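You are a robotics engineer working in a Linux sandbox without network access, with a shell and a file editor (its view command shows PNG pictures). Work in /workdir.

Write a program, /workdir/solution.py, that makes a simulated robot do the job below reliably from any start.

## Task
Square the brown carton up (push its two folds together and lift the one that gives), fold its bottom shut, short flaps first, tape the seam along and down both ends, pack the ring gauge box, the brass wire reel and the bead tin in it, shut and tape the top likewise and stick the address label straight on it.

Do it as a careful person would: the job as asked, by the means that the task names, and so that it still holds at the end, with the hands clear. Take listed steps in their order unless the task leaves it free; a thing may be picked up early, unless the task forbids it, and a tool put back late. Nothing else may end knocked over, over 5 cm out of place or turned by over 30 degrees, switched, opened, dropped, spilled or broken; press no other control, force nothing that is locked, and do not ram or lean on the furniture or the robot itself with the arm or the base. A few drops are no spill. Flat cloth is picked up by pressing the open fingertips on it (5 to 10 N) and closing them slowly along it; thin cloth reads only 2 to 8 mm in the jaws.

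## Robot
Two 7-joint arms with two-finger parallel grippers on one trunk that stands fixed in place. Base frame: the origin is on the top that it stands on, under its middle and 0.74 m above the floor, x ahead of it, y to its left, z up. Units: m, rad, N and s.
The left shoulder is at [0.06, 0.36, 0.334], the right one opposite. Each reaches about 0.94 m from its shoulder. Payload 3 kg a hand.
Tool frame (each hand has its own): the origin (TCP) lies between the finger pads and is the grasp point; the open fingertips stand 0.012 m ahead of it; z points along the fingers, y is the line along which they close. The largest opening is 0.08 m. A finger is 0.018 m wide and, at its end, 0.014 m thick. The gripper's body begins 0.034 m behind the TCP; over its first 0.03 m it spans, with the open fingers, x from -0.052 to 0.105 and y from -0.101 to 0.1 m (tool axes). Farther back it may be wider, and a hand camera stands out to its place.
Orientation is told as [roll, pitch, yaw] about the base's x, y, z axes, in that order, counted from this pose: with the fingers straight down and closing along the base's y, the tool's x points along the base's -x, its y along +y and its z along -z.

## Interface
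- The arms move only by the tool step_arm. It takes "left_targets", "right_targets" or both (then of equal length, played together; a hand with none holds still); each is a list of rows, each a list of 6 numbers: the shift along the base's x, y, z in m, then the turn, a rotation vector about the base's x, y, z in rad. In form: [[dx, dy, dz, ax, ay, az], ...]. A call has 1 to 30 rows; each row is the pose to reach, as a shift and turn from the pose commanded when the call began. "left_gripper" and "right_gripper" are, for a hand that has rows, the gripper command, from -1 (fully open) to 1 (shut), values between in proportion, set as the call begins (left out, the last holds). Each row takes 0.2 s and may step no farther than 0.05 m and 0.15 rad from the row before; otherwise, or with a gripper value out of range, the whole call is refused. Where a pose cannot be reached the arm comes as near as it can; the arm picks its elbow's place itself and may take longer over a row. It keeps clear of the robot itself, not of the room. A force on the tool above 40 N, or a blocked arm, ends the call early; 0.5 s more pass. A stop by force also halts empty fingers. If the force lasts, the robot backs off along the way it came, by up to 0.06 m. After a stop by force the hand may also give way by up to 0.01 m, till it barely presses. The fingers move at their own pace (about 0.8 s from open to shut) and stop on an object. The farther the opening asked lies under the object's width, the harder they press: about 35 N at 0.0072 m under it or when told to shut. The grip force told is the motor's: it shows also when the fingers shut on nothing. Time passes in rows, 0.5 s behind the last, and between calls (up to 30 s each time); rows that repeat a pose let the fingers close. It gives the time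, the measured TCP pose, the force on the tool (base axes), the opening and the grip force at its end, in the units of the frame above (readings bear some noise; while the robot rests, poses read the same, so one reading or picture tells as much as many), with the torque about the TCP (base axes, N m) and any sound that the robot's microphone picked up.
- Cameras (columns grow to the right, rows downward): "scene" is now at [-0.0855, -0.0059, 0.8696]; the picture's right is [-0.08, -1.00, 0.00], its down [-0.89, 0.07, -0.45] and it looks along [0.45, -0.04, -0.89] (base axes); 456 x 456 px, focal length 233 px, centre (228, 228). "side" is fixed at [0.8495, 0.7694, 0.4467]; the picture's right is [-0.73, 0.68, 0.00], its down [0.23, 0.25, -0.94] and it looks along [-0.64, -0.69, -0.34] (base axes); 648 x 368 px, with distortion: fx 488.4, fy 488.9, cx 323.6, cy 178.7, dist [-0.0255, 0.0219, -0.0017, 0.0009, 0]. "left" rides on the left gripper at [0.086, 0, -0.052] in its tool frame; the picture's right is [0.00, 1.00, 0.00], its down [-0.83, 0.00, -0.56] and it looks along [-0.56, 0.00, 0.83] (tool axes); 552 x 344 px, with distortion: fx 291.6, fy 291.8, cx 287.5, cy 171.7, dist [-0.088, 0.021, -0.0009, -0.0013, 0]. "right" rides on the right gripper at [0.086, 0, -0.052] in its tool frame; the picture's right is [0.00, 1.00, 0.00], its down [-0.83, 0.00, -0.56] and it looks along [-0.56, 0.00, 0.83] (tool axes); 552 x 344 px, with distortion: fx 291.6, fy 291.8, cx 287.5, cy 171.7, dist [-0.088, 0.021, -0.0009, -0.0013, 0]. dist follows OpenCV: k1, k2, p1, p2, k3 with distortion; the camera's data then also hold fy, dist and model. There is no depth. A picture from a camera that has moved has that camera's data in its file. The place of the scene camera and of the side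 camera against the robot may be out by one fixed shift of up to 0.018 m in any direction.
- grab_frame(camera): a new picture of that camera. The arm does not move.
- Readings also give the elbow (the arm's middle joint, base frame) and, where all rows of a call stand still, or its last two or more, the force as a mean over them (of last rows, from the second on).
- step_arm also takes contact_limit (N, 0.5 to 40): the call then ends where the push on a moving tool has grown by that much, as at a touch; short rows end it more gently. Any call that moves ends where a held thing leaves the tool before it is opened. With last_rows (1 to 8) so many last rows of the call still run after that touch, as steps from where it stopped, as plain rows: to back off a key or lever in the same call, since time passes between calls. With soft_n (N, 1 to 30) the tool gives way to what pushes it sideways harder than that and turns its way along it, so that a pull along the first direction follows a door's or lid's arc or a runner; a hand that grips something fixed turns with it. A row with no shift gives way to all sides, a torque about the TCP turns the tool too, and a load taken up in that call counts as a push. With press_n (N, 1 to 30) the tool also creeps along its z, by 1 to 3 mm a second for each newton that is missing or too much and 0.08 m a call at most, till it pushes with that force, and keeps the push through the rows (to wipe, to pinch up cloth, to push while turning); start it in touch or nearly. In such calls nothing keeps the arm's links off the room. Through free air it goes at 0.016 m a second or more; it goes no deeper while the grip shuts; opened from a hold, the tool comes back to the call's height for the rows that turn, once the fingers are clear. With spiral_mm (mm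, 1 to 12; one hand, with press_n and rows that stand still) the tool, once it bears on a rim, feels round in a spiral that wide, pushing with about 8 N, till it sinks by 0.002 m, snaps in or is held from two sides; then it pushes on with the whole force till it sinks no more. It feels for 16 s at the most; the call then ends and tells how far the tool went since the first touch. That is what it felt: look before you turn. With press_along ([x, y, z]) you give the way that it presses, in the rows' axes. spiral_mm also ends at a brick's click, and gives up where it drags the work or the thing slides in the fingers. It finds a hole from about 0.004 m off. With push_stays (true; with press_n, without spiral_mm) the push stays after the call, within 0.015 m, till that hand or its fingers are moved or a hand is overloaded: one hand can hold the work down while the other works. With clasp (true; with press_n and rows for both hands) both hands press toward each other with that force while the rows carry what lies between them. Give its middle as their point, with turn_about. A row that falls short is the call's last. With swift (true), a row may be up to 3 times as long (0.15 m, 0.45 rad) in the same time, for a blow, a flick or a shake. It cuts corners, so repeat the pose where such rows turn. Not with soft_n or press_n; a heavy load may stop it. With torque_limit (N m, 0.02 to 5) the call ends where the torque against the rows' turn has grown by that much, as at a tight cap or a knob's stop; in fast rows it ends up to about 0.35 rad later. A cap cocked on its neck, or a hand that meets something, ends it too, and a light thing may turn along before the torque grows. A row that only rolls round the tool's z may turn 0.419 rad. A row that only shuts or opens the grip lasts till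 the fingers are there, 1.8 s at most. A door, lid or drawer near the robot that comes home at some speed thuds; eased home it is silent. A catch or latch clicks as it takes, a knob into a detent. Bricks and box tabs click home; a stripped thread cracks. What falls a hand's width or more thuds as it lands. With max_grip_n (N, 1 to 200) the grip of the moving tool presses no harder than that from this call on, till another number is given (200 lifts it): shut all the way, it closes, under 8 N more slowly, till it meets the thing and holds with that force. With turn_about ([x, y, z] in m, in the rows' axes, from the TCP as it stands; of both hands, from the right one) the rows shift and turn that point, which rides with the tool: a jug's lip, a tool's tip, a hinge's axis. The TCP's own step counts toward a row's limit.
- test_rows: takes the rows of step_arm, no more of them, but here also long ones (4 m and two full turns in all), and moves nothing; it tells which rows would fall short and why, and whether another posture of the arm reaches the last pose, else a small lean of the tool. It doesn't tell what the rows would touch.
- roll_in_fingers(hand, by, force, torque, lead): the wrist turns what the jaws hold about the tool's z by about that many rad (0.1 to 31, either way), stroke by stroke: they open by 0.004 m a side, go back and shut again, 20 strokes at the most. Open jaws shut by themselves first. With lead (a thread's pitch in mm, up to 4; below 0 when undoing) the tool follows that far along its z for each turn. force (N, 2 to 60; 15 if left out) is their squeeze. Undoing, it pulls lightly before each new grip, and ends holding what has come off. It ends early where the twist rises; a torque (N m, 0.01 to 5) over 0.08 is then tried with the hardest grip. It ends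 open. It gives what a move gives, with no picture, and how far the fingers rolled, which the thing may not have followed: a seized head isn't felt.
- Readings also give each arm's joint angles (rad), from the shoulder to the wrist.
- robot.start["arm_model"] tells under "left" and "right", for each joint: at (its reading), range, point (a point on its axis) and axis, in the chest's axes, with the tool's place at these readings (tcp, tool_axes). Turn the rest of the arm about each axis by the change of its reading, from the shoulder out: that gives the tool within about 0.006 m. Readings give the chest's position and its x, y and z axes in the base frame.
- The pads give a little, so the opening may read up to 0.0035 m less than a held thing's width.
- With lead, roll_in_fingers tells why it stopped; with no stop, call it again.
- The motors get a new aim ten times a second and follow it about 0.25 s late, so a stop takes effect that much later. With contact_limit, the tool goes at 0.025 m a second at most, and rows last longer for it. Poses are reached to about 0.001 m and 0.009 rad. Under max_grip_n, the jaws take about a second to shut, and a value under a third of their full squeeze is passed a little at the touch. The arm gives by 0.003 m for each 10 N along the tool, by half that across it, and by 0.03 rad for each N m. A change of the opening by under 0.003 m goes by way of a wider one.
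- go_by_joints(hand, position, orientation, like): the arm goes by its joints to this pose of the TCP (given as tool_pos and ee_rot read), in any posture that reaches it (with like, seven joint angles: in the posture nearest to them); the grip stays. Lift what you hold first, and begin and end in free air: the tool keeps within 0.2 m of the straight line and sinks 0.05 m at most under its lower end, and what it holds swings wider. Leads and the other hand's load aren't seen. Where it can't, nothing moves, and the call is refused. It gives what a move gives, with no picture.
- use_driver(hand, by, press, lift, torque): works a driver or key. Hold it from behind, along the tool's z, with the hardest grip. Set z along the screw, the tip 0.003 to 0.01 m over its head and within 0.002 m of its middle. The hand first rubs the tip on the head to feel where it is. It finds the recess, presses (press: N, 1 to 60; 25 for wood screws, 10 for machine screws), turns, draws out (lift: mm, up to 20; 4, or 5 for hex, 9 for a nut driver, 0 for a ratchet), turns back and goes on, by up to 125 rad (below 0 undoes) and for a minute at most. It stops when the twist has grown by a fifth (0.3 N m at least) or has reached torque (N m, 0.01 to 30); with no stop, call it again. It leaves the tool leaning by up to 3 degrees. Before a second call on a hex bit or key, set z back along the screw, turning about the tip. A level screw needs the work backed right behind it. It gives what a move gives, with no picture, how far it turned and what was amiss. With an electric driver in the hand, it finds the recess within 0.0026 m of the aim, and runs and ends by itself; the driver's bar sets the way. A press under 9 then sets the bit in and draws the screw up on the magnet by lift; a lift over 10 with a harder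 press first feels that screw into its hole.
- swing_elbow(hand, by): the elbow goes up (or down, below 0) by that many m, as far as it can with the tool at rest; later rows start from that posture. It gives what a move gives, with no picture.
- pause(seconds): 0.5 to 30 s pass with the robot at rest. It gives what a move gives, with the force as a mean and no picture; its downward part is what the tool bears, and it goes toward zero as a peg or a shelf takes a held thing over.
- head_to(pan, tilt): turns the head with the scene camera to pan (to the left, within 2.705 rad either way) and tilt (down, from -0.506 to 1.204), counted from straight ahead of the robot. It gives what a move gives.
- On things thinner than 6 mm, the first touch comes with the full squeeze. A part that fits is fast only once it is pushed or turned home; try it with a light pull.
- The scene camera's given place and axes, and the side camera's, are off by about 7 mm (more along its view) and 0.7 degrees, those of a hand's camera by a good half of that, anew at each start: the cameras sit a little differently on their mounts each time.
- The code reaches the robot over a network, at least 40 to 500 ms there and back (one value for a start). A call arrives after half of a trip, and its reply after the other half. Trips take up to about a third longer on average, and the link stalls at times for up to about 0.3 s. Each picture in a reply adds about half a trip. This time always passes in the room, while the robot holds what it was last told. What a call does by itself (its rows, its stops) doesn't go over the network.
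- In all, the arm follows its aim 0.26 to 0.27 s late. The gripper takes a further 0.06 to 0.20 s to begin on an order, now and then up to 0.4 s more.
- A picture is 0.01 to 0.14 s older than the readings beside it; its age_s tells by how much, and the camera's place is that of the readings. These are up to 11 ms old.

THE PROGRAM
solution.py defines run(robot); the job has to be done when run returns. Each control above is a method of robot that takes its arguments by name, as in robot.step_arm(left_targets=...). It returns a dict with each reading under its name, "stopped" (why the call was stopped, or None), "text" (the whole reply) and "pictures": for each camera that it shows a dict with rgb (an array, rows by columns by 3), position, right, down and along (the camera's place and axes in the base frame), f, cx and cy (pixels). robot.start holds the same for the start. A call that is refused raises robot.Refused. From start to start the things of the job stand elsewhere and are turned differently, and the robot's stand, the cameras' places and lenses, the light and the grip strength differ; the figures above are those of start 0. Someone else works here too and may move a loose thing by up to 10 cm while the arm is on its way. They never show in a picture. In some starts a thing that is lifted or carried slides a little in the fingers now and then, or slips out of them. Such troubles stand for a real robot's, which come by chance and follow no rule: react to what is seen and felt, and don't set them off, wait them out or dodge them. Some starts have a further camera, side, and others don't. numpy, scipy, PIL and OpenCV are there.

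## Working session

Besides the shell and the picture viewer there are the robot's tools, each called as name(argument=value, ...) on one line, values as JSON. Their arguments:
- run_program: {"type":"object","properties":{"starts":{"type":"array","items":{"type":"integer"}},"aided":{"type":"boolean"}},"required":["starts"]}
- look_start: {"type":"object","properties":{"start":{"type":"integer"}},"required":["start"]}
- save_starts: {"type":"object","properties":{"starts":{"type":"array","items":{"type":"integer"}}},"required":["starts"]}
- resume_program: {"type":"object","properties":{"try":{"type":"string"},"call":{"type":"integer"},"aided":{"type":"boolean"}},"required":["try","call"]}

Start 0 reads:
time: 0.0
left_tool_pos: [0.5243, 0.2037, 0.327]
left_ee_rot: [0.0, 0.0, 0.0]
left_contact_force: [-0.2, 0.3, 0.0]
left_torque: [-0.01, 0.04, 0.05]
left_opening: 0.08
left_grasp_force: 0.0
left_joint angles: [0.232, -0.166, 0.089, 2.272, 0.017, 1.035, 0.311]
left_elbow: [0.0889, 0.3448, 0.6593]
right_tool_pos: [0.6946, -0.3598, 0.2406]
right_ee_rot: [0.0, 0.0, 0.0]
right_contact_force: [-0.2, -0.1, 0.7]
right_torque: [-0.01, 0.01, 0.01]
right_opening: 0.0802
right_grasp_force: 0.1
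right_joint angles: [0.012, 0.349, -0.012, 1.84, 0.005, 0.953, -0.003]
right_elbow: [0.2461, -0.3587, 0.6011]
chest position: [-0.0001, 0.0, 0.3339]
chest axes: [[1.0, 0.0, 0.0], [0.0, 1.0, 0.0], [0.0, 0.0, 1.0]]
head pan, tilt: [-0.079, 1.103]
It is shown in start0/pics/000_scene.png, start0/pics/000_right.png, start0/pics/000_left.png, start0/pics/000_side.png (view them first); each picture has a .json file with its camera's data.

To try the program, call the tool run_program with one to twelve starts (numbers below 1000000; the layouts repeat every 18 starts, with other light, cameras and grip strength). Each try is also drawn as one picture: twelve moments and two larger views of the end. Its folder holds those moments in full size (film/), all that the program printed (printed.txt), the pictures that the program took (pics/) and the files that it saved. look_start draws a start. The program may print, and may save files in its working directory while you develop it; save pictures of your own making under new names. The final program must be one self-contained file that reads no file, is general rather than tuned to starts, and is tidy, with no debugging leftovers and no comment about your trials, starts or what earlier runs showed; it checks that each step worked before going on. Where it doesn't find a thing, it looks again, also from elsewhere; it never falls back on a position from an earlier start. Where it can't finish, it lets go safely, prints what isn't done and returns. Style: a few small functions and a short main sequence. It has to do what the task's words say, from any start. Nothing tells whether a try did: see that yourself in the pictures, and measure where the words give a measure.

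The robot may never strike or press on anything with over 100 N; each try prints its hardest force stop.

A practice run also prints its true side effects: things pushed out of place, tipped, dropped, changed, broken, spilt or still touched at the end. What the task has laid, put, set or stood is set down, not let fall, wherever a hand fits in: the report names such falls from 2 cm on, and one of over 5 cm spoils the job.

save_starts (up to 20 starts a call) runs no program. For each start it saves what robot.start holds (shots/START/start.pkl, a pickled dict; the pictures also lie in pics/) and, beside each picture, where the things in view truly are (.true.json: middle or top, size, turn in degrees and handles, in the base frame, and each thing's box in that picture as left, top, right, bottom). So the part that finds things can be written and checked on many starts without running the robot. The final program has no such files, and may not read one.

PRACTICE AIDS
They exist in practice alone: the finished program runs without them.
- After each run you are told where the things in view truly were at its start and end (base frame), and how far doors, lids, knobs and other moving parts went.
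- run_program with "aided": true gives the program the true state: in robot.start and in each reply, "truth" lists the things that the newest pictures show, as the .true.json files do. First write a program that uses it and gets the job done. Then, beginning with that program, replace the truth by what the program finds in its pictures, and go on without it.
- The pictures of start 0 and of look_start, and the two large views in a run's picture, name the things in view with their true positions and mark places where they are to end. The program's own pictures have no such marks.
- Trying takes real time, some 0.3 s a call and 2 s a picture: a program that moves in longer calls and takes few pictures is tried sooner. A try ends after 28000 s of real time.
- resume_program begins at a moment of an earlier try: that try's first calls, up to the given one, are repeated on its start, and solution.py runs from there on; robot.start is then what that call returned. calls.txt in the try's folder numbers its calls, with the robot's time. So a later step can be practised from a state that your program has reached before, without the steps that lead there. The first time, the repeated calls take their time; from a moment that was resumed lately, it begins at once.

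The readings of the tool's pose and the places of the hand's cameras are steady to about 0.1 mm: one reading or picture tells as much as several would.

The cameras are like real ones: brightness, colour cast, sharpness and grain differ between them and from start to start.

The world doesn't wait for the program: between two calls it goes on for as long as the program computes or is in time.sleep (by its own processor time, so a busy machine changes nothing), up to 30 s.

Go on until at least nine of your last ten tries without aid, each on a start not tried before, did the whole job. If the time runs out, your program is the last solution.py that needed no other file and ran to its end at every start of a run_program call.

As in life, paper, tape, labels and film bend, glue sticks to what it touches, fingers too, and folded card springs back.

```bash
cd /workdir; ls -laR . | head -60; nproc; free -g; python3 -V
```

```text
.:
total 16
drwxr-xr-x  4 agent agent 4096 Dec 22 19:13 .
drwxr-xr-x 22 root  root  4096 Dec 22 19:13 ..
drwxr-xr-x  2 agent agent 4096 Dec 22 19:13 pics
drwxr-xr-x  3 agent agent 4096 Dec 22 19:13 start0

./pics:
total 8
drwxr-xr-x 2 agent agent 4096 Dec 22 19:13 .
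drwxr-xr-x 4 agent agent 4096 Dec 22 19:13 ..

./start0:
total 12
drwxr-xr-x 3 agent agent 4096 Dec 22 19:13 .
drwxr-xr-x 4 agent agent 4096 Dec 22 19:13 ..
drwxr-xr-x 2 agent agent 4096 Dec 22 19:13 pics

./start0/pics:
total 1052
drwxr-xr-x 2 agent agent   4096 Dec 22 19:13 .
drwxr-xr-x 3 agent agent   4096 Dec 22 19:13 ..
-rw-r--r-- 1 agent agent    271 Jan  1  1970 000_left.json
-rw-r--r-- 1 agent agent 207624 Jan  1  1970 000_left.png
-rw-r--r-- 1 agent agent    274 Jan  1  1970 000_right.json
-rw-r--r-- 1 agent agent 195409 Jan  1  1970 000_right.png
-rw-r--r-- 1 agent agent    201 Jan  1  1970 000_scene.json
-rw-r--r-- 1 agent agent 291035 Jan  1  1970 000_scene.png
-rw-r--r-- 1 agent agent    277 Jan  1  1970 000_side.json
-rw-r--r-- 1 agent agent 350649 Jan  1  1970 000_side.png
2
               total        used        free      shared  buff/cache   available
Mem:               3           0           3           0           0           3
Swap:              0           0           0
Python 3.13.15
```

View /workdir/start0/pics/000_scene.png

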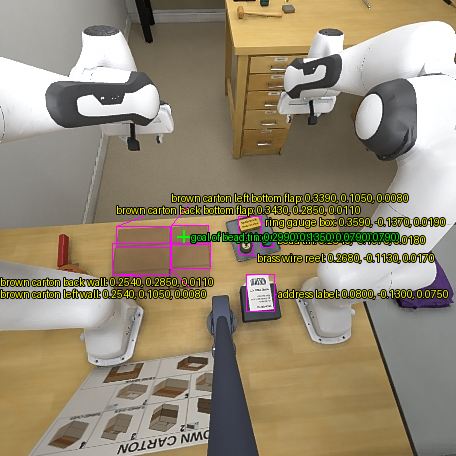

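View /workdir/start0/pics/000_side.png

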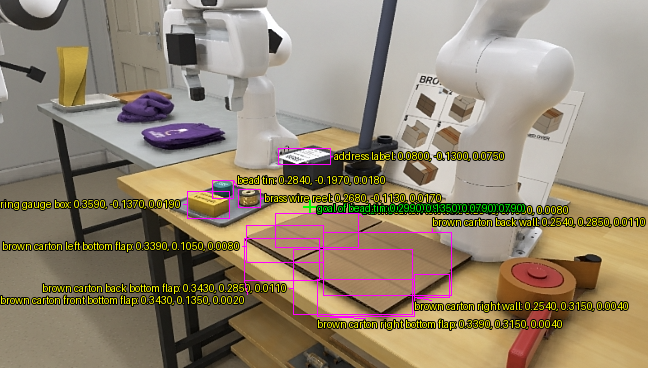

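View /workdir/start0/pics/000_left.png

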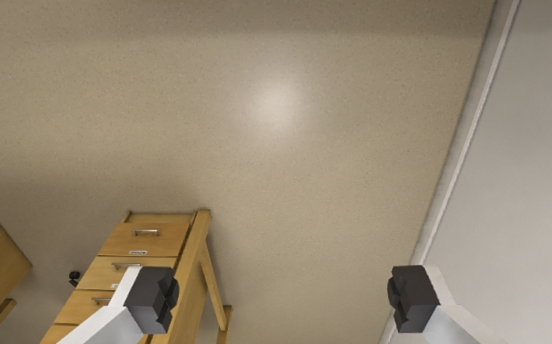

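View /workdir/start0/pics/000_right.png

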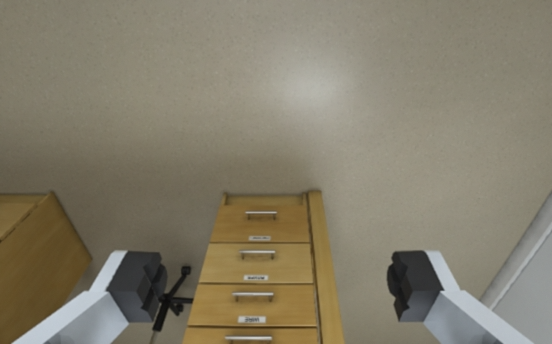

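save_starts(starts=[0,1,2,3,4,5,6,7,8,9,10,11,12,13,14,15,16,17])

```text
shots/0: start.pkl, pics/000_scene.true.json, pics/000_right.true.json, pics/000_left.true.json, pics/000_side.true.json
shots/1: start.pkl, pics/000_scene.true.json, pics/000_right.true.json, pics/000_left.true.json, pics/000_side.true.json
shots/2: start.pkl, pics/000_scene.true.json, pics/000_right.true.json, pics/000_left.true.json, pics/000_side.true.json
shots/3: start.pkl, pics/000_scene.true.json, pics/000_right.true.json, pics/000_left.true.json, pics/000_side.true.json
shots/4: start.pkl, pics/000_scene.true.json, pics/000_right.true.json, pics/000_left.true.json, pics/000_side.true.json
shots/5: start.pkl, pics/000_scene.true.json, pics/000_right.true.json, pics/000_left.true.json, pics/000_side.true.json
shots/6: start.pkl, pics/000_scene.true.json, pics/000_right.true.json, pics/000_left.true.json, pics/000_side.true.json
shots/7: start.pkl, pics/000_scene.true.json, pics/000_right.true.json, pics/000_left.true.json, pics/000_side.true.json
shots/8: start.pkl, pics/000_scene.true.json, pics/000_right.true.json, pics/000_left.true.json, pics/000_side.true.json
shots/9: start.pkl, pics/000_scene.true.json, pics/000_right.true.json, pics/000_left.true.json, pics/000_side.true.json
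shots/10: start.pkl, pics/000_scene.true.json, pics/000_right.true.json, pics/000_left.true.json, pics/000_side.true.json
shots/11: start.pkl, pics/000_scene.true.json, pics/000_right.true.json, pics/000_left.true.json, pics/000_side.true.json
shots/12: start.pkl, pics/000_scene.true.json, pics/000_right.true.json, pics/000_left.true.json, pics/000_side.true.json
shots/13: start.pkl, pics/000_scene.true.json, pics/000_right.true.json, pics/000_left.true.json, pics/000_side.true.json
shots/14: start.pkl, pics/000_scene.true.json, pics/000_right.true.json, pics/000_left.true.json, pics/000_side.true.json
shots/15: start.pkl, pics/000_scene.true.json, pics/000_right.true.json, pics/000_left.true.json, pics/000_side.true.json
shots/16: start.pkl, pics/000_scene.true.json, pics/000_right.true.json, pics/000_left.true.json, pics/000_side.true.json
shots/17: start.pkl, pics/000_scene.true.json, pics/000_right.true.json, pics/000_left.true.json, pics/000_side.true.json
```

```bash
cd /workdir; cat start0/pics/*.json; ls shots shots/0 shots/0/pics pics| head -80
```

```text
{"position": [0.4384, 0.2037, 0.3792], "right": [0.0005, 1.0, -0.0009], "down": [0.827, 0.0002, 0.5622], "along": [0.5622, -0.001, -0.827], "f": 291.6, "cx": 287.5, "cy": 171.7, "fy": 291.8, "dist": [-0.088, 0.021, -0.0009, -0.0013, 0], "model": "radial", "age_s": 0.061}{"position": [0.6085, -0.3598, 0.2938], "right": [0.0008, 1.0, -0.0006], "down": [0.8271, -0.0003, 0.562], "along": [0.562, -0.0009, -0.8271], "f": 291.6, "cx": 287.5, "cy": 171.7, "fy": 291.8, "dist": [-0.088, 0.021, -0.0009, -0.0013, 0], "model": "radial", "age_s": 0.092}{"position": [-0.0855, -0.0059, 0.8696], "right": [-0.0789, -0.9969, 0.0], "down": [-0.8896, 0.0704, -0.4513], "along": [0.4499, -0.0356, -0.8924], "f": 232.6, "cx": 228.0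, "cy": 228.0, "age_s": 0.074}{"position": [0.8495, 0.7694, 0.4467], "right": [-0.7301, 0.6834, 0.0], "down": [0.2326, 0.2485, -0.9403], "along": [-0.6426, -0.6865, -0.3404], "f": 488.4, "cx": 323.6, "cy": 178.7, "fy": 488.9, "dist": [-0.0255, 0.0219, -0.0017, 0.0009, 0], "model": "radial", "age_s": 0.067}pics:

shots:
0
1
10
11
12
13
14
15
16
17
2
3
4
5
6
7
8
9

shots/0:
pics
start.pkl

shots/0/pics:
000_left.json
000_left.png
000_left.true.json
000_right.json
000_right.png
000_right.true.json
000_scene.json
000_scene.png
000_scene.true.json
000_side.json
000_side.png
000_side.true.json
```

```bash
cd /workdir; cat shots/0/pics/000_side.true.json; echo; cat shots/0/pics/000_scene.true.json; echo; python3 -c "
import pickle
s=pickle.load(open('shots/0/start.pkl','rb'))
for k,v in s.items():
    if k=='pictures':
        for c,p in v.items(): print(c,{a:(b if a!='rgb' else b.shape) for a,b in p.items()})
    else: print(k,':',v)
"; pip list 2>/dev/null
```

```text
{"time_s": 0.0, "things": [{"name": "ring gauge box", "centre": [0.359, -0.137, 0.019], "size": [0.085, 0.045, 0.03], "yaw": -79.0, "tilt": 0, "foot_top_z": [0.004, 0.034], "box": [187, 191, 229, 218]}, {"name": "brown carton inside", "top": [0.299, 0.135, 0.079], "size": [0.198, 0.138], "yaw": 90.0}, {"name": "brass wire reel", "centre": [0.268, -0.113, 0.017], "size": [0.05, 0.05, 0.026], "yaw": -79.0, "tilt": 0, "foot_top_z": [0.004, 0.03], "box": [238, 189, 260, 207]}, {"name": "bead tin", "centre": [0.284, -0.197, 0.018], "size": [0.047, 0.047, 0.028], "yaw": -79.0, "tilt": 0, "foot_top_z": [0.004, 0.032], "box": [212, 180, 233, 198]}, {"name": "address label", "centre": [0.08, -0.13, 0.075], "size": [0.076, 0.114, 0.0], "yaw": 90.0, "tilt": 0, "foot_top_z": [0.075, 0.076], "box": [278, 148, 330, 164]}, {"name":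 "brown carton back bottom flap", "centre": [0.343, 0.285, 0.011], "handles": [[0.373, 0.319, 0.011]], "moves": "turns", "axis": [0.0, 1.0, 0.0], "pivot": [0.305, 0.285, 0.011], "now": 0.0, "shut_open": [90.0, 0.0], "box": [293, 249, 412, 314]}, {"name": "brown carton front bottom flap", "centre": [0.343, 0.135, 0.002], "handles": [[0.373, 0.101, 0.002]], "moves": "turns", "axis": [0.0, -1.0, 0.0], "pivot": [0.305, 0.135, 0.002], "now": 0.0, "shut_open": [90.0, 0.0], "box": [244, 238, 319, 280]}, {"name": "brown carton left bottom flap", "centre": [0.339, 0.105, 0.008], "handles": [[0.369, 0.129, 0.009]], "moves": "turns", "axis": [0.0, 1.0, 0.03], "pivot": [0.301, 0.105, 0.008], "now": 0.0, "shut_open": [90.0, 0.0], "box": [246, 225, 323, 262]}, {"name": "brown carton right bottom flap", "centre": [0.339, 0.315, 0.004], "handles": [[0.369, 0.291, 0.004]], "moves": "turns", "axis": [0.0, -1.0, -0.03], "pivot": [0.301, 0.315, 0.004], "now": -0.0, "shut_open": [90.0, 0.0], "box": [317, 279, 414, 316]}, {"name": "brown carton back wall", "centre": [0.254, 0.285, 0.011], "moves": "turns", "axis": [1.0, 0.0, 0.0], "pivot": [0.254, 0.39, 0.009], "now": 178.0, "shut_open": [90.0, 0.0], "box": [323, 232, 451, 295]}, {"name": "brown carton left wall", "centre": [0.254, 0.105, 0.008], "moves": "turns", "axis": [1.0, 0.0, 0.0], "pivot": [0.254, 0.18, 0.009], "now": 2.0, "shut_open": [90.0, 0.0], "box": [275, 213, 358, 247]}, {"name": "brown carton right wall", "centre": [0.254, 0.315, 0.004], "moves": "turns", "axis": [1.0, 0.0, 0.0], "pivot": [0.254, 0.24, 0.004], "now": 2.0, "shut_open": [90.0, 0.0], "box": [414, 274, 449, 297]}]}
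{"time_s": 0.0, "things": [{"name": "ring gauge box", "centre": [0.359, -0.137, 0.019], "size": [0.085, 0.045, 0.03], "yaw": -79.0, "tilt": 0, "foot_top_z": [0.004, 0.034], "box": [238, 216, 261, 234]}, {"name": "brown carton inside", "top": [0.299, 0.135, 0.079], "size": [0.198, 0.138], "yaw": 90.0}, {"name": "brass wire reel", "centre": [0.268, -0.113, 0.017], "size": [0.05, 0.05, 0.026], "yaw": -79.0, "tilt": 0, "foot_top_z": [0.004, 0.03], "box": [239, 239, 253, 254]}, {"name": "bead tin", "centre": [0.284, -0.197, 0.018], "size": [0.047, 0.047, 0.028], "yaw": -79.0, "tilt": 0, "foot_top_z": [0.004, 0.032], "box": [261, 234, 273, 247]}, {"name": "address label", "centre": [0.08, -0.13, 0.075], "size": [0.076, 0.114, 0.0], "yaw": 90.0, "tilt": 0, "foot_top_z": [0.075, 0.076], "box": [246, 274, 274, 311]}, {"name": "brown carton back bottom flap", "centre": [0.343, 0.285, 0.011], "handles": [[0.373, 0.319, 0.011]], "moves": "turns", "axis": [0.0, 1.0, 0.0], "pivot": [0.305, 0.285, 0.011], "now": 0.0, "shut_open": [90.0, 0.0], "box": [116, 226, 170, 247]}, {"name": "brown carton front bottom flap", "centre": [0.343, 0.135, 0.002], "handles": [[0.373, 0.101, 0.002]], "moves": "turns", "axis": [0.0, -1.0, 0.0], "pivot": [0.305, 0.135, 0.002], "now": 0.0, "shut_open": [90.0, 0.0]}, {"name": "brown carton left bottom flap", "centre": [0.339, 0.105, 0.008], "handles": [[0.369, 0.129, 0.009]], "moves": "turns", "axis": [0.0, 1.0, 0.03], "pivot": [0.301, 0.105, 0.008], "now": 0.0, "shut_open": [90.0, 0.0], "box": [171, 225, 208, 244]}, {"name": "brown carton right bottom flap", "centre": [0.339, 0.315, 0.004], "handles": [[0.369, 0.291, 0.004]], "moves": "turns", "axis": [0.0, -1.0, -0.03], "pivot": [0.301, 0.315, 0.004], "now": -0.0, "shut_open": [90.0, 0.0]}, {"name": "brown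 carton back wall", "centre": [0.254, 0.285, 0.011], "moves": "turns", "axis": [1.0, 0.0, 0.0], "pivot": [0.254, 0.39, 0.009], "now": 178.0, "shut_open": [90.0, 0.0], "box": [112, 243, 171, 274]}, {"name": "brown carton left wall", "centre": [0.254, 0.105, 0.008], "moves": "turns", "axis": [1.0, 0.0, 0.0], "pivot": [0.254, 0.18, 0.009], "now": 2.0, "shut_open": [90.0, 0.0], "box": [170, 242, 210, 268]}, {"name": "brown carton right wall", "centre": [0.254, 0.315, 0.004], "moves": "turns", "axis": [1.0, 0.0, 0.0], "pivot": [0.254, 0.24, 0.004], "now": 2.0, "shut_open": [90.0, 0.0]}]}
stopped : None
text : time: 0.0
left_tool_pos: [0.5243, 0.2037, 0.327]
left_ee_rot: [0.0, 0.0, 0.0]
left_contact_force: [-0.2, 0.3, 0.0]
left_torque: [-0.01, 0.04, 0.05]
left_opening: 0.08
left_grasp_force: 0.0
left_joint angles: [0.232, -0.166, 0.089, 2.272, 0.017, 1.035, 0.311]
left_elbow: [0.0889, 0.3448, 0.6593]
right_tool_pos: [0.6946, -0.3598, 0.2406]
right_ee_rot: [0.0, 0.0, 0.0]
right_contact_force: [-0.2, -0.1, 0.7]
right_torque: [-0.01, 0.01, 0.01]
right_opening: 0.0802
right_grasp_force: 0.1
right_joint angles: [0.012, 0.349, -0.012, 1.84, 0.005, 0.953, -0.003]
right_elbow: [0.2461, -0.3587, 0.6011]
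chest position: [-0.0001, 0.0, 0.3339]
chest axes: [[1.0, 0.0, 0.0], [0.0, 1.0, 0.0], [0.0, 0.0, 1.0]]
head pan, tilt: [-0.079, 1.103]
time : 0.0
left_tool_pos : [0.5243, 0.2037, 0.327]
left_ee_rot : [0.0, 0.0, 0.0]
left_contact_force : [-0.2, 0.3, 0.0]
left_torque : [-0.01, 0.04, 0.05]
left_opening : 0.08
left_grasp_force : 0.0
left_joint angles : [0.232, -0.166, 0.089, 2.272, 0.017, 1.035, 0.311]
left_elbow : [0.0889, 0.3448, 0.6593]
right_tool_pos : [0.6946, -0.3598, 0.2406]
right_ee_rot : [0.0, 0.0, 0.0]
right_contact_force : [-0.2, -0.1, 0.7]
right_torque : [-0.01, 0.01, 0.01]
right_opening : 0.0802
right_grasp_force : 0.1
right_joint angles : [0.012, 0.349, -0.012, 1.84, 0.005, 0.953, -0.003]
right_elbow : [0.2461, -0.3587, 0.6011]
chest position : [-0.0001, 0.0, 0.3339]
chest axes : [[1.0, 0.0, 0.0], [0.0, 1.0, 0.0], [0.0, 0.0, 1.0]]
head pan, tilt : [-0.079, 1.103]
scene {'position': array([-0.0855, -0.0059,  0.8696]), 'right': array([-0.0789, -0.9969,  0.    ]), 'down': array([-0.8896,  0.0704, -0.4513]), 'along': array([ 0.4499, -0.0356, -0.8924]), 'f': 232.6, 'cx': 228.0, 'cy': 228.0, 'age_s': 0.074, 'rgb': (456, 456, 3)}
right {'position': array([ 0.6085, -0.3598,  0.2938]), 'right': array([ 8.e-04,  1.e+00, -6.e-04]), 'down': array([ 8.271e-01, -3.000e-04,  5.620e-01]), 'along': array([ 0.562 , -0.0009, -0.8271]), 'f': 291.6, 'cx': 287.5, 'cy': 171.7, 'fy': 291.8, 'dist': array([-0.088 ,  0.021 , -0.0009, -0.0013,  0.    ]), 'model': 'radial', 'age_s': 0.092, 'rgb': (344, 552, 3)}
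left {'position': array([0.4384, 0.2037, 0.3792]), 'right': array([ 5.e-04,  1.e+00, -9.e-04]), 'down': array([8.270e-01, 2.000e-04, 5.622e-01]), 'along': array([ 0.5622, -0.001 , -0.827 ]), 'f': 291.6, 'cx': 287.5, 'cy': 171.7, 'fy': 291.8, 'dist': array([-0.088 ,  0.021 , -0.0009, -0.0013,  0.    ]), 'model': 'radial', 'age_s': 0.061, 'rgb': (344, 552, 3)}
side {'position': array([0.8495, 0.7694, 0.4467]), 'right': array([-0.7301,  0.6834,  0.    ]), 'down': array([ 0.2326,  0.2485, -0.9403]), 'along': array([-0.6426, -0.6865, -0.3404]), 'f': 488.4, 'cx': 323.6, 'cy': 178.7, 'fy': 488.9, 'dist': array([-0.0255,  0.0219, -0.0017,  0.0009,  0.    ]), 'model': 'radial', 'age_s': 0.067, 'rgb': (368, 648, 3)}
arm_model : {'left': {'at': [0.23178, -0.16546, 0.08954, 2.27155, 0.0171, 1.03481, 0.31137], 'range': [[-2.86234, 2.86234], [-1.72788, 1.72788], [-2.86234, 2.86234], [0.10472, 3.03687], [-2.86234, 2.86234], [-0.57596, 3.12414], [-3.64774, 2.07694]], 'point': [[0.06, 0.36, 0.0], [0.06, 0.36, 0.0], [0.0094, 0.372, 0.3117], [0.0865, 0.3461, 0.3253], [0.4405, 0.2307, 0.2001], [0.4405, 0.2307, 0.2001], [0.5243, 0.2038, 0.0931]], 'axis': [[0.0, 0.0, -1.0], [0.2297, 0.9733, 0.0], [0.1603, -0.0378, -0.9864], [0.3147, 0.9491, 0.0147], [-0.8184, 0.2635, 0.5106], [0.3064, 0.9519, 0.0], [0.0, 0.0, 1.0]], 'slides': [False, False, False, False, False, False, False], 'tcp': [0.5243, 0.2038, -0.0069], 'tool_axes': [[-1.0, 0.0001, 0.0], [0.0001, 1.0, 0.0], [0.0, 0.0, -1.0]]}, 'right': {'at': [0.01169, 0.34872, -0.01292, 1.83923, 0.00541, 0.9533, -0.00349], 'range': [[-2.86234, 2.86234], [-1.72788, 1.72788], [-2.86234, 2.86234], [0.10472, 3.03687], [-2.86234, 2.86234], [-0.57596, 3.12414], [-3.64774, 2.07694]], 'point': [[0.06, -0.36, 0.0], [0.06, -0.36, 0.0], [0.168, -0.3587, 0.297], [0.2455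, -0.3589, 0.2688], [0.6064, -0.3597, 0.1138], [0.6064, -0.3597, 0.1138], [0.6944, -0.36, 0.0068]], 'axis': [[0.0, 0.0, 1.0], [-0.0117, 0.9999, 0.0], [0.3417, 0.004, 0.9398], [0.0004, 1.0, -0.0044], [0.8155, -0.0029, -0.5788], [0.0035, 1.0, 0.0], [0.0002, 0.0, -1.0]], 'slides': [False, False, False, False, False, False, False], 'tcp': [0.6945, -0.36, -0.0932], 'tool_axes': [[-1.0, 0.0, -0.0002], [0.0, 1.0, 0.0], [0.0002, 0.0, -1.0]]}}
```

```bash
cd /workdir; python3 -c "
import cv2,numpy as np
ims=[cv2.imread(f'shots/{i}/pics/000_scene.png') for i in range(18)]
print([i.shape for i in ims])
ims=[cv2.resize(i,(456,456)) for i in ims]
for k in range(2):
  cv2.imwrite(f'/tmp/m{k}.png',np.vstack([np.hstack(ims[k*9+r*3:k*9+r*3+3]) for r in range(3)]))
ims=[cv2.imread(f'shots/{i}/pics/000_side.png') for i in range(18)]
print([i.shape for i in ims])
ims=[cv2.resize(i,(648,368)) for i in ims]
for k in range(2):
  cv2.imwrite(f'/tmp/s{k}.png',np.vstack([np.hstack(ims[k*9+r*3:k*9+r*3+3]) for r in range(3)]))
"
```

```text
[(456, 456, 3), (456, 456, 3), (456, 456, 3), (456, 456, 3), (456, 456, 3), (456, 456, 3), (456, 456, 3), (456, 456, 3), (456, 456, 3), (456, 456, 3), (456, 456, 3), (456, 456, 3), (456, 456, 3), (456, 456, 3), (456, 456, 3), (456, 456, 3), (456, 456, 3), (456, 456, 3)]
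[(368, 648, 3), (368, 648, 3), (368, 648, 3), (368, 648, 3), (368, 648, 3), (368, 648, 3), (368, 648, 3), (368, 648, 3), (368, 648, 3), (368, 648, 3), (368, 648, 3), (368, 648, 3), (368, 648, 3), (368, 648, 3), (368, 648, 3), (368, 648, 3), (368, 648, 3), (368, 648, 3)]
```

View /tmp/m0.png

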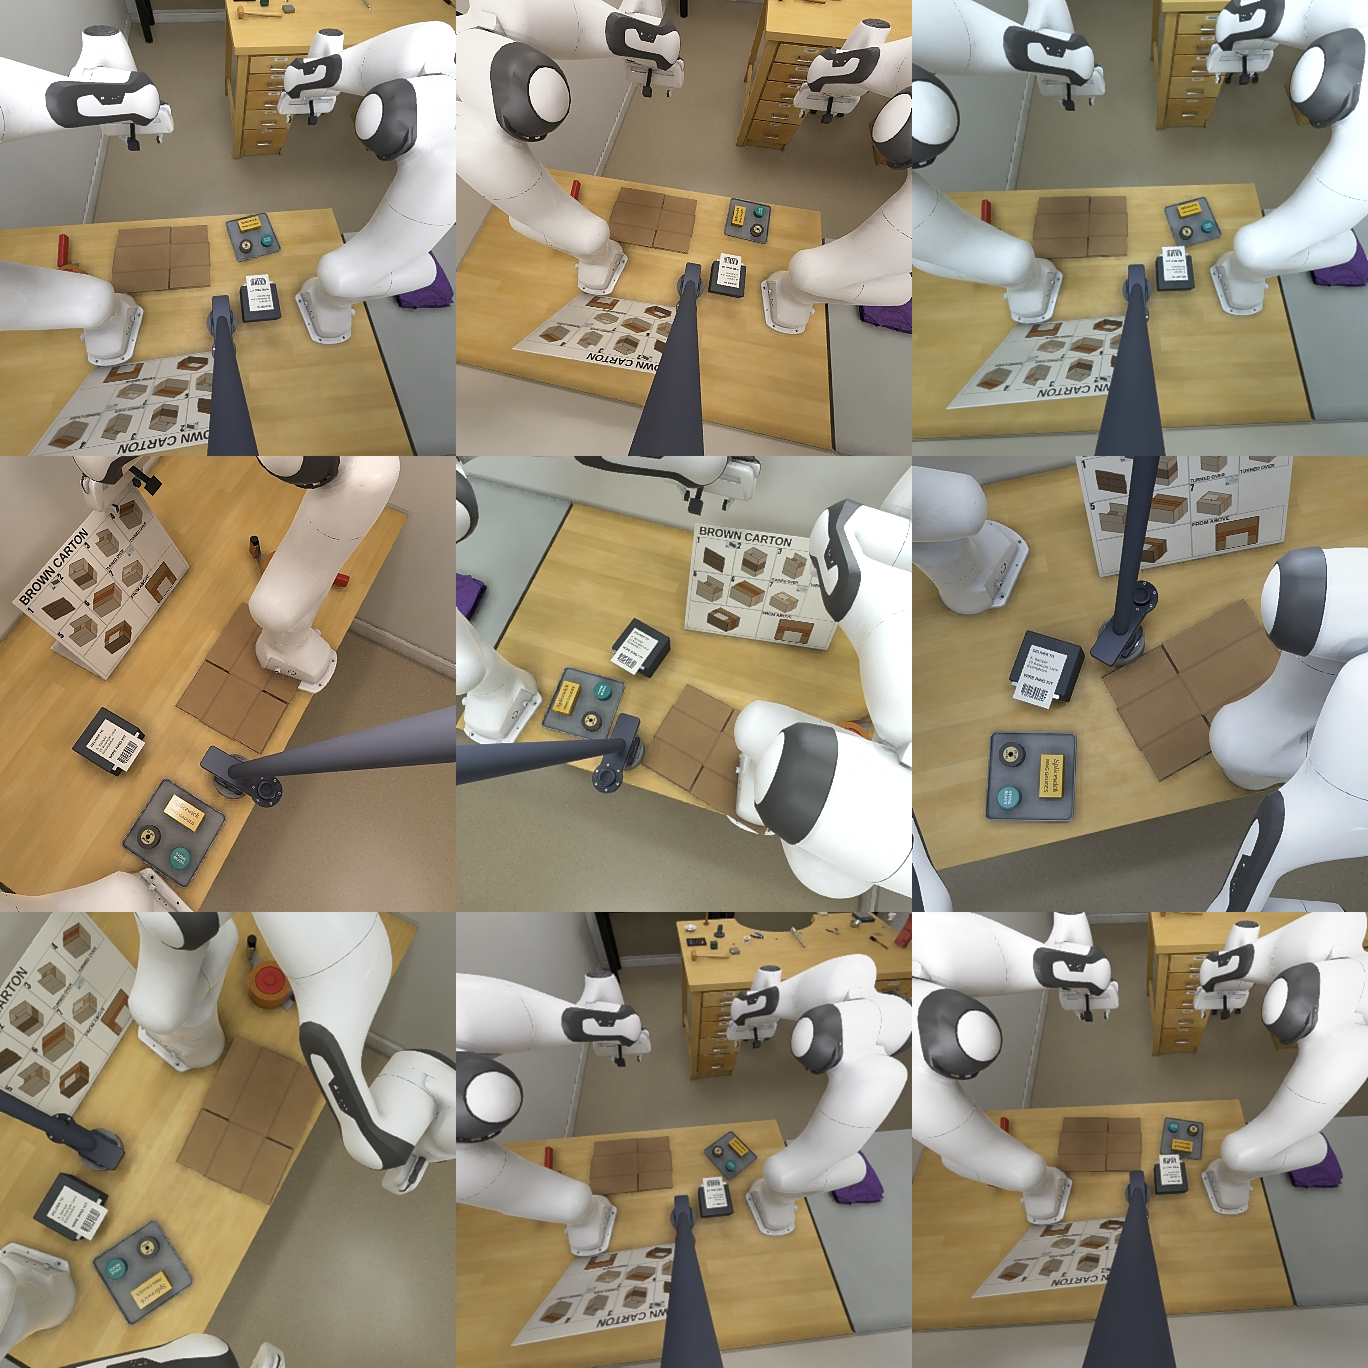

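View /tmp/s0.png

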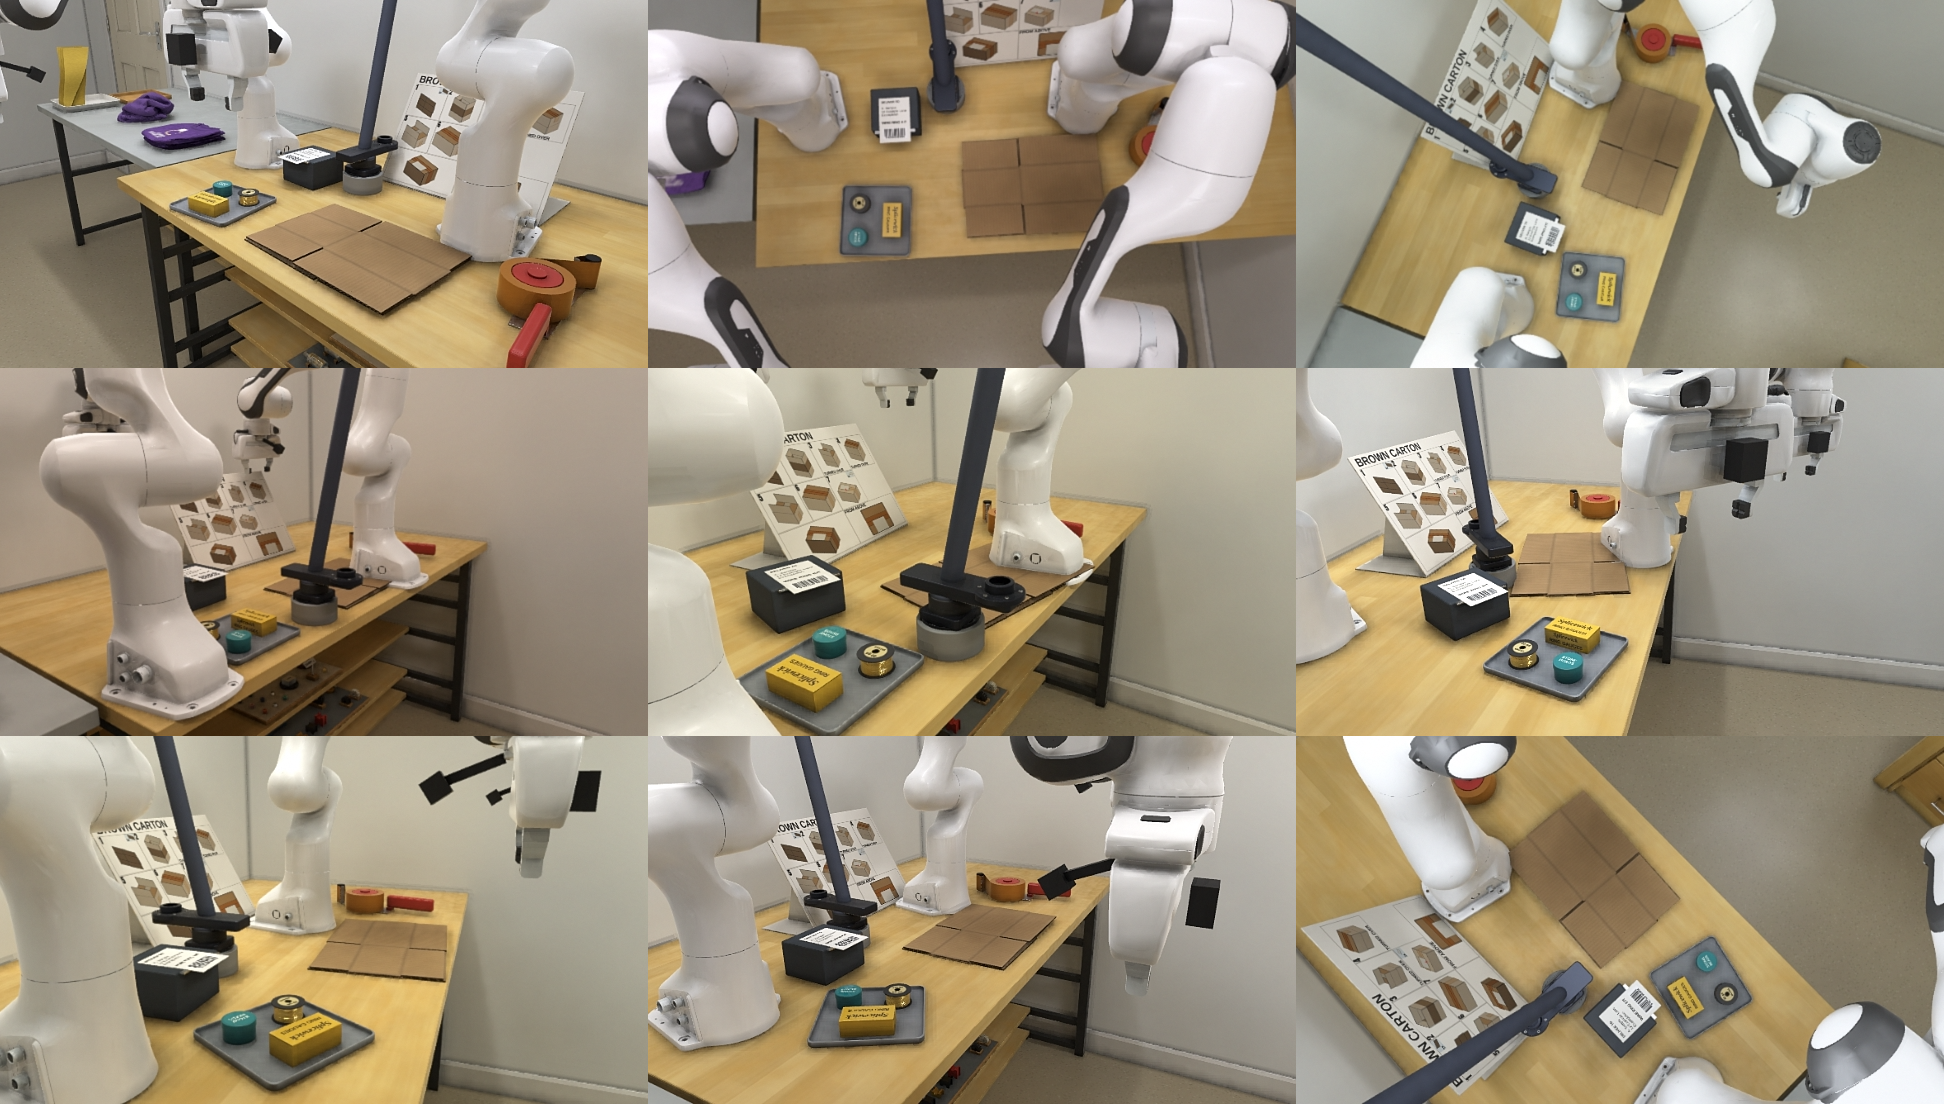

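```bash
cd /workdir; python3 -c "
import json,pickle
for i in range(18):
    T={}
    for c in ['scene','side','left','right']:
        for t in json.load(open(f'shots/{i}/pics/000_{c}.true.json'))['things']: T[t['name']]=t
    s=pickle.load(open(f'shots/{i}/start.pkl','rb'))
    print(i,s['left_tool_pos'],s['right_tool_pos'],s['chest position'],s['head pan, tilt'])
    for n,t in T.items():
        if 'moves' in t: 
            if 'back wall' in n or 'left wall' in n or 'right wall' in n: print('    ',n,t['centre'],t['pivot'],t['axis'],t['now'])
        else: print('    ',n,t.get('centre',t.get('top')),t['size'],t['yaw'])
"
```

```text
0 [0.5243, 0.2037, 0.327] [0.6946, -0.3598, 0.2406] [-0.0001, 0.0, 0.3339] [-0.079, 1.103]
     ring gauge box [0.359, -0.137, 0.019] [0.085, 0.045, 0.03] -79.0
     brown carton inside [0.299, 0.135, 0.079] [0.198, 0.138] 90.0
     brass wire reel [0.268, -0.113, 0.017] [0.05, 0.05, 0.026] -79.0
     bead tin [0.284, -0.197, 0.018] [0.047, 0.047, 0.028] -79.0
     address label [0.08, -0.13, 0.075] [0.076, 0.114, 0.0] 90.0
     brown carton back wall [0.254, 0.285, 0.011] [0.254, 0.39, 0.009] [1.0, 0.0, 0.0] 178.0
     brown carton left wall [0.254, 0.105, 0.008] [0.254, 0.18, 0.009] [1.0, 0.0, 0.0] 2.0
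     brown carton right wall [0.254, 0.315, 0.004] [0.254, 0.24, 0.004] [1.0, 0.0, 0.0] 2.0
1 [0.6303, 0.2418, 0.3057] [0.6944, -0.3602, 0.2409] [-0.0, 0.0, 0.3339] [0.19, 1.201]
     ring gauge box [0.325, -0.152, 0.019] [0.085, 0.045, 0.03] -4.0
     brown carton inside [0.299, 0.135, 0.079] [0.198, 0.138] 90.0
     brass wire reel [0.277, -0.234, 0.017] [0.05, 0.05, 0.026] -4.0
     bead tin [0.363, -0.24, 0.018] [0.047, 0.047, 0.028] -4.0
     address label [0.08, -0.13, 0.075] [0.076, 0.114, 0.0] 90.0
2 [0.6034, 0.1813, 0.2638] [0.6943, -0.36, 0.2637] [0.0001, 0.0002, 0.3339] [-0.047, 1.222]
     ring gauge box [0.299, -0.213, 0.019] [0.085, 0.045, 0.03] -76.0
     brown carton inside [0.299, 0.135, 0.079] [0.198, 0.138] 90.0
     brass wire reel [0.206, -0.193, 0.017] [0.05, 0.05, 0.026] -76.0
     bead tin [0.227, -0.276, 0.018] [0.047, 0.047, 0.028] -76.0
     address label [0.08, -0.13, 0.075] [0.076, 0.114, 0.0] 90.0
     brown carton left wall [0.254, 0.105, 0.008] [0.254, 0.18, 0.009] [1.0, 0.0, 0.0] 2.0
     brown carton back wall [0.254, 0.285, 0.011] [0.254, 0.39, 0.009] [1.0, 0.0, 0.0] 178.0Traceback (most recent call last):
  File "<string>", line 8, in <module>
    print(i,s['left_tool_pos'],s['right_tool_pos'],s['chest position'],s['head pan, tilt'])
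                                                                       ~^^^^^^^^^^^^^^^^^^
KeyError: 'head pan, tilt'
```

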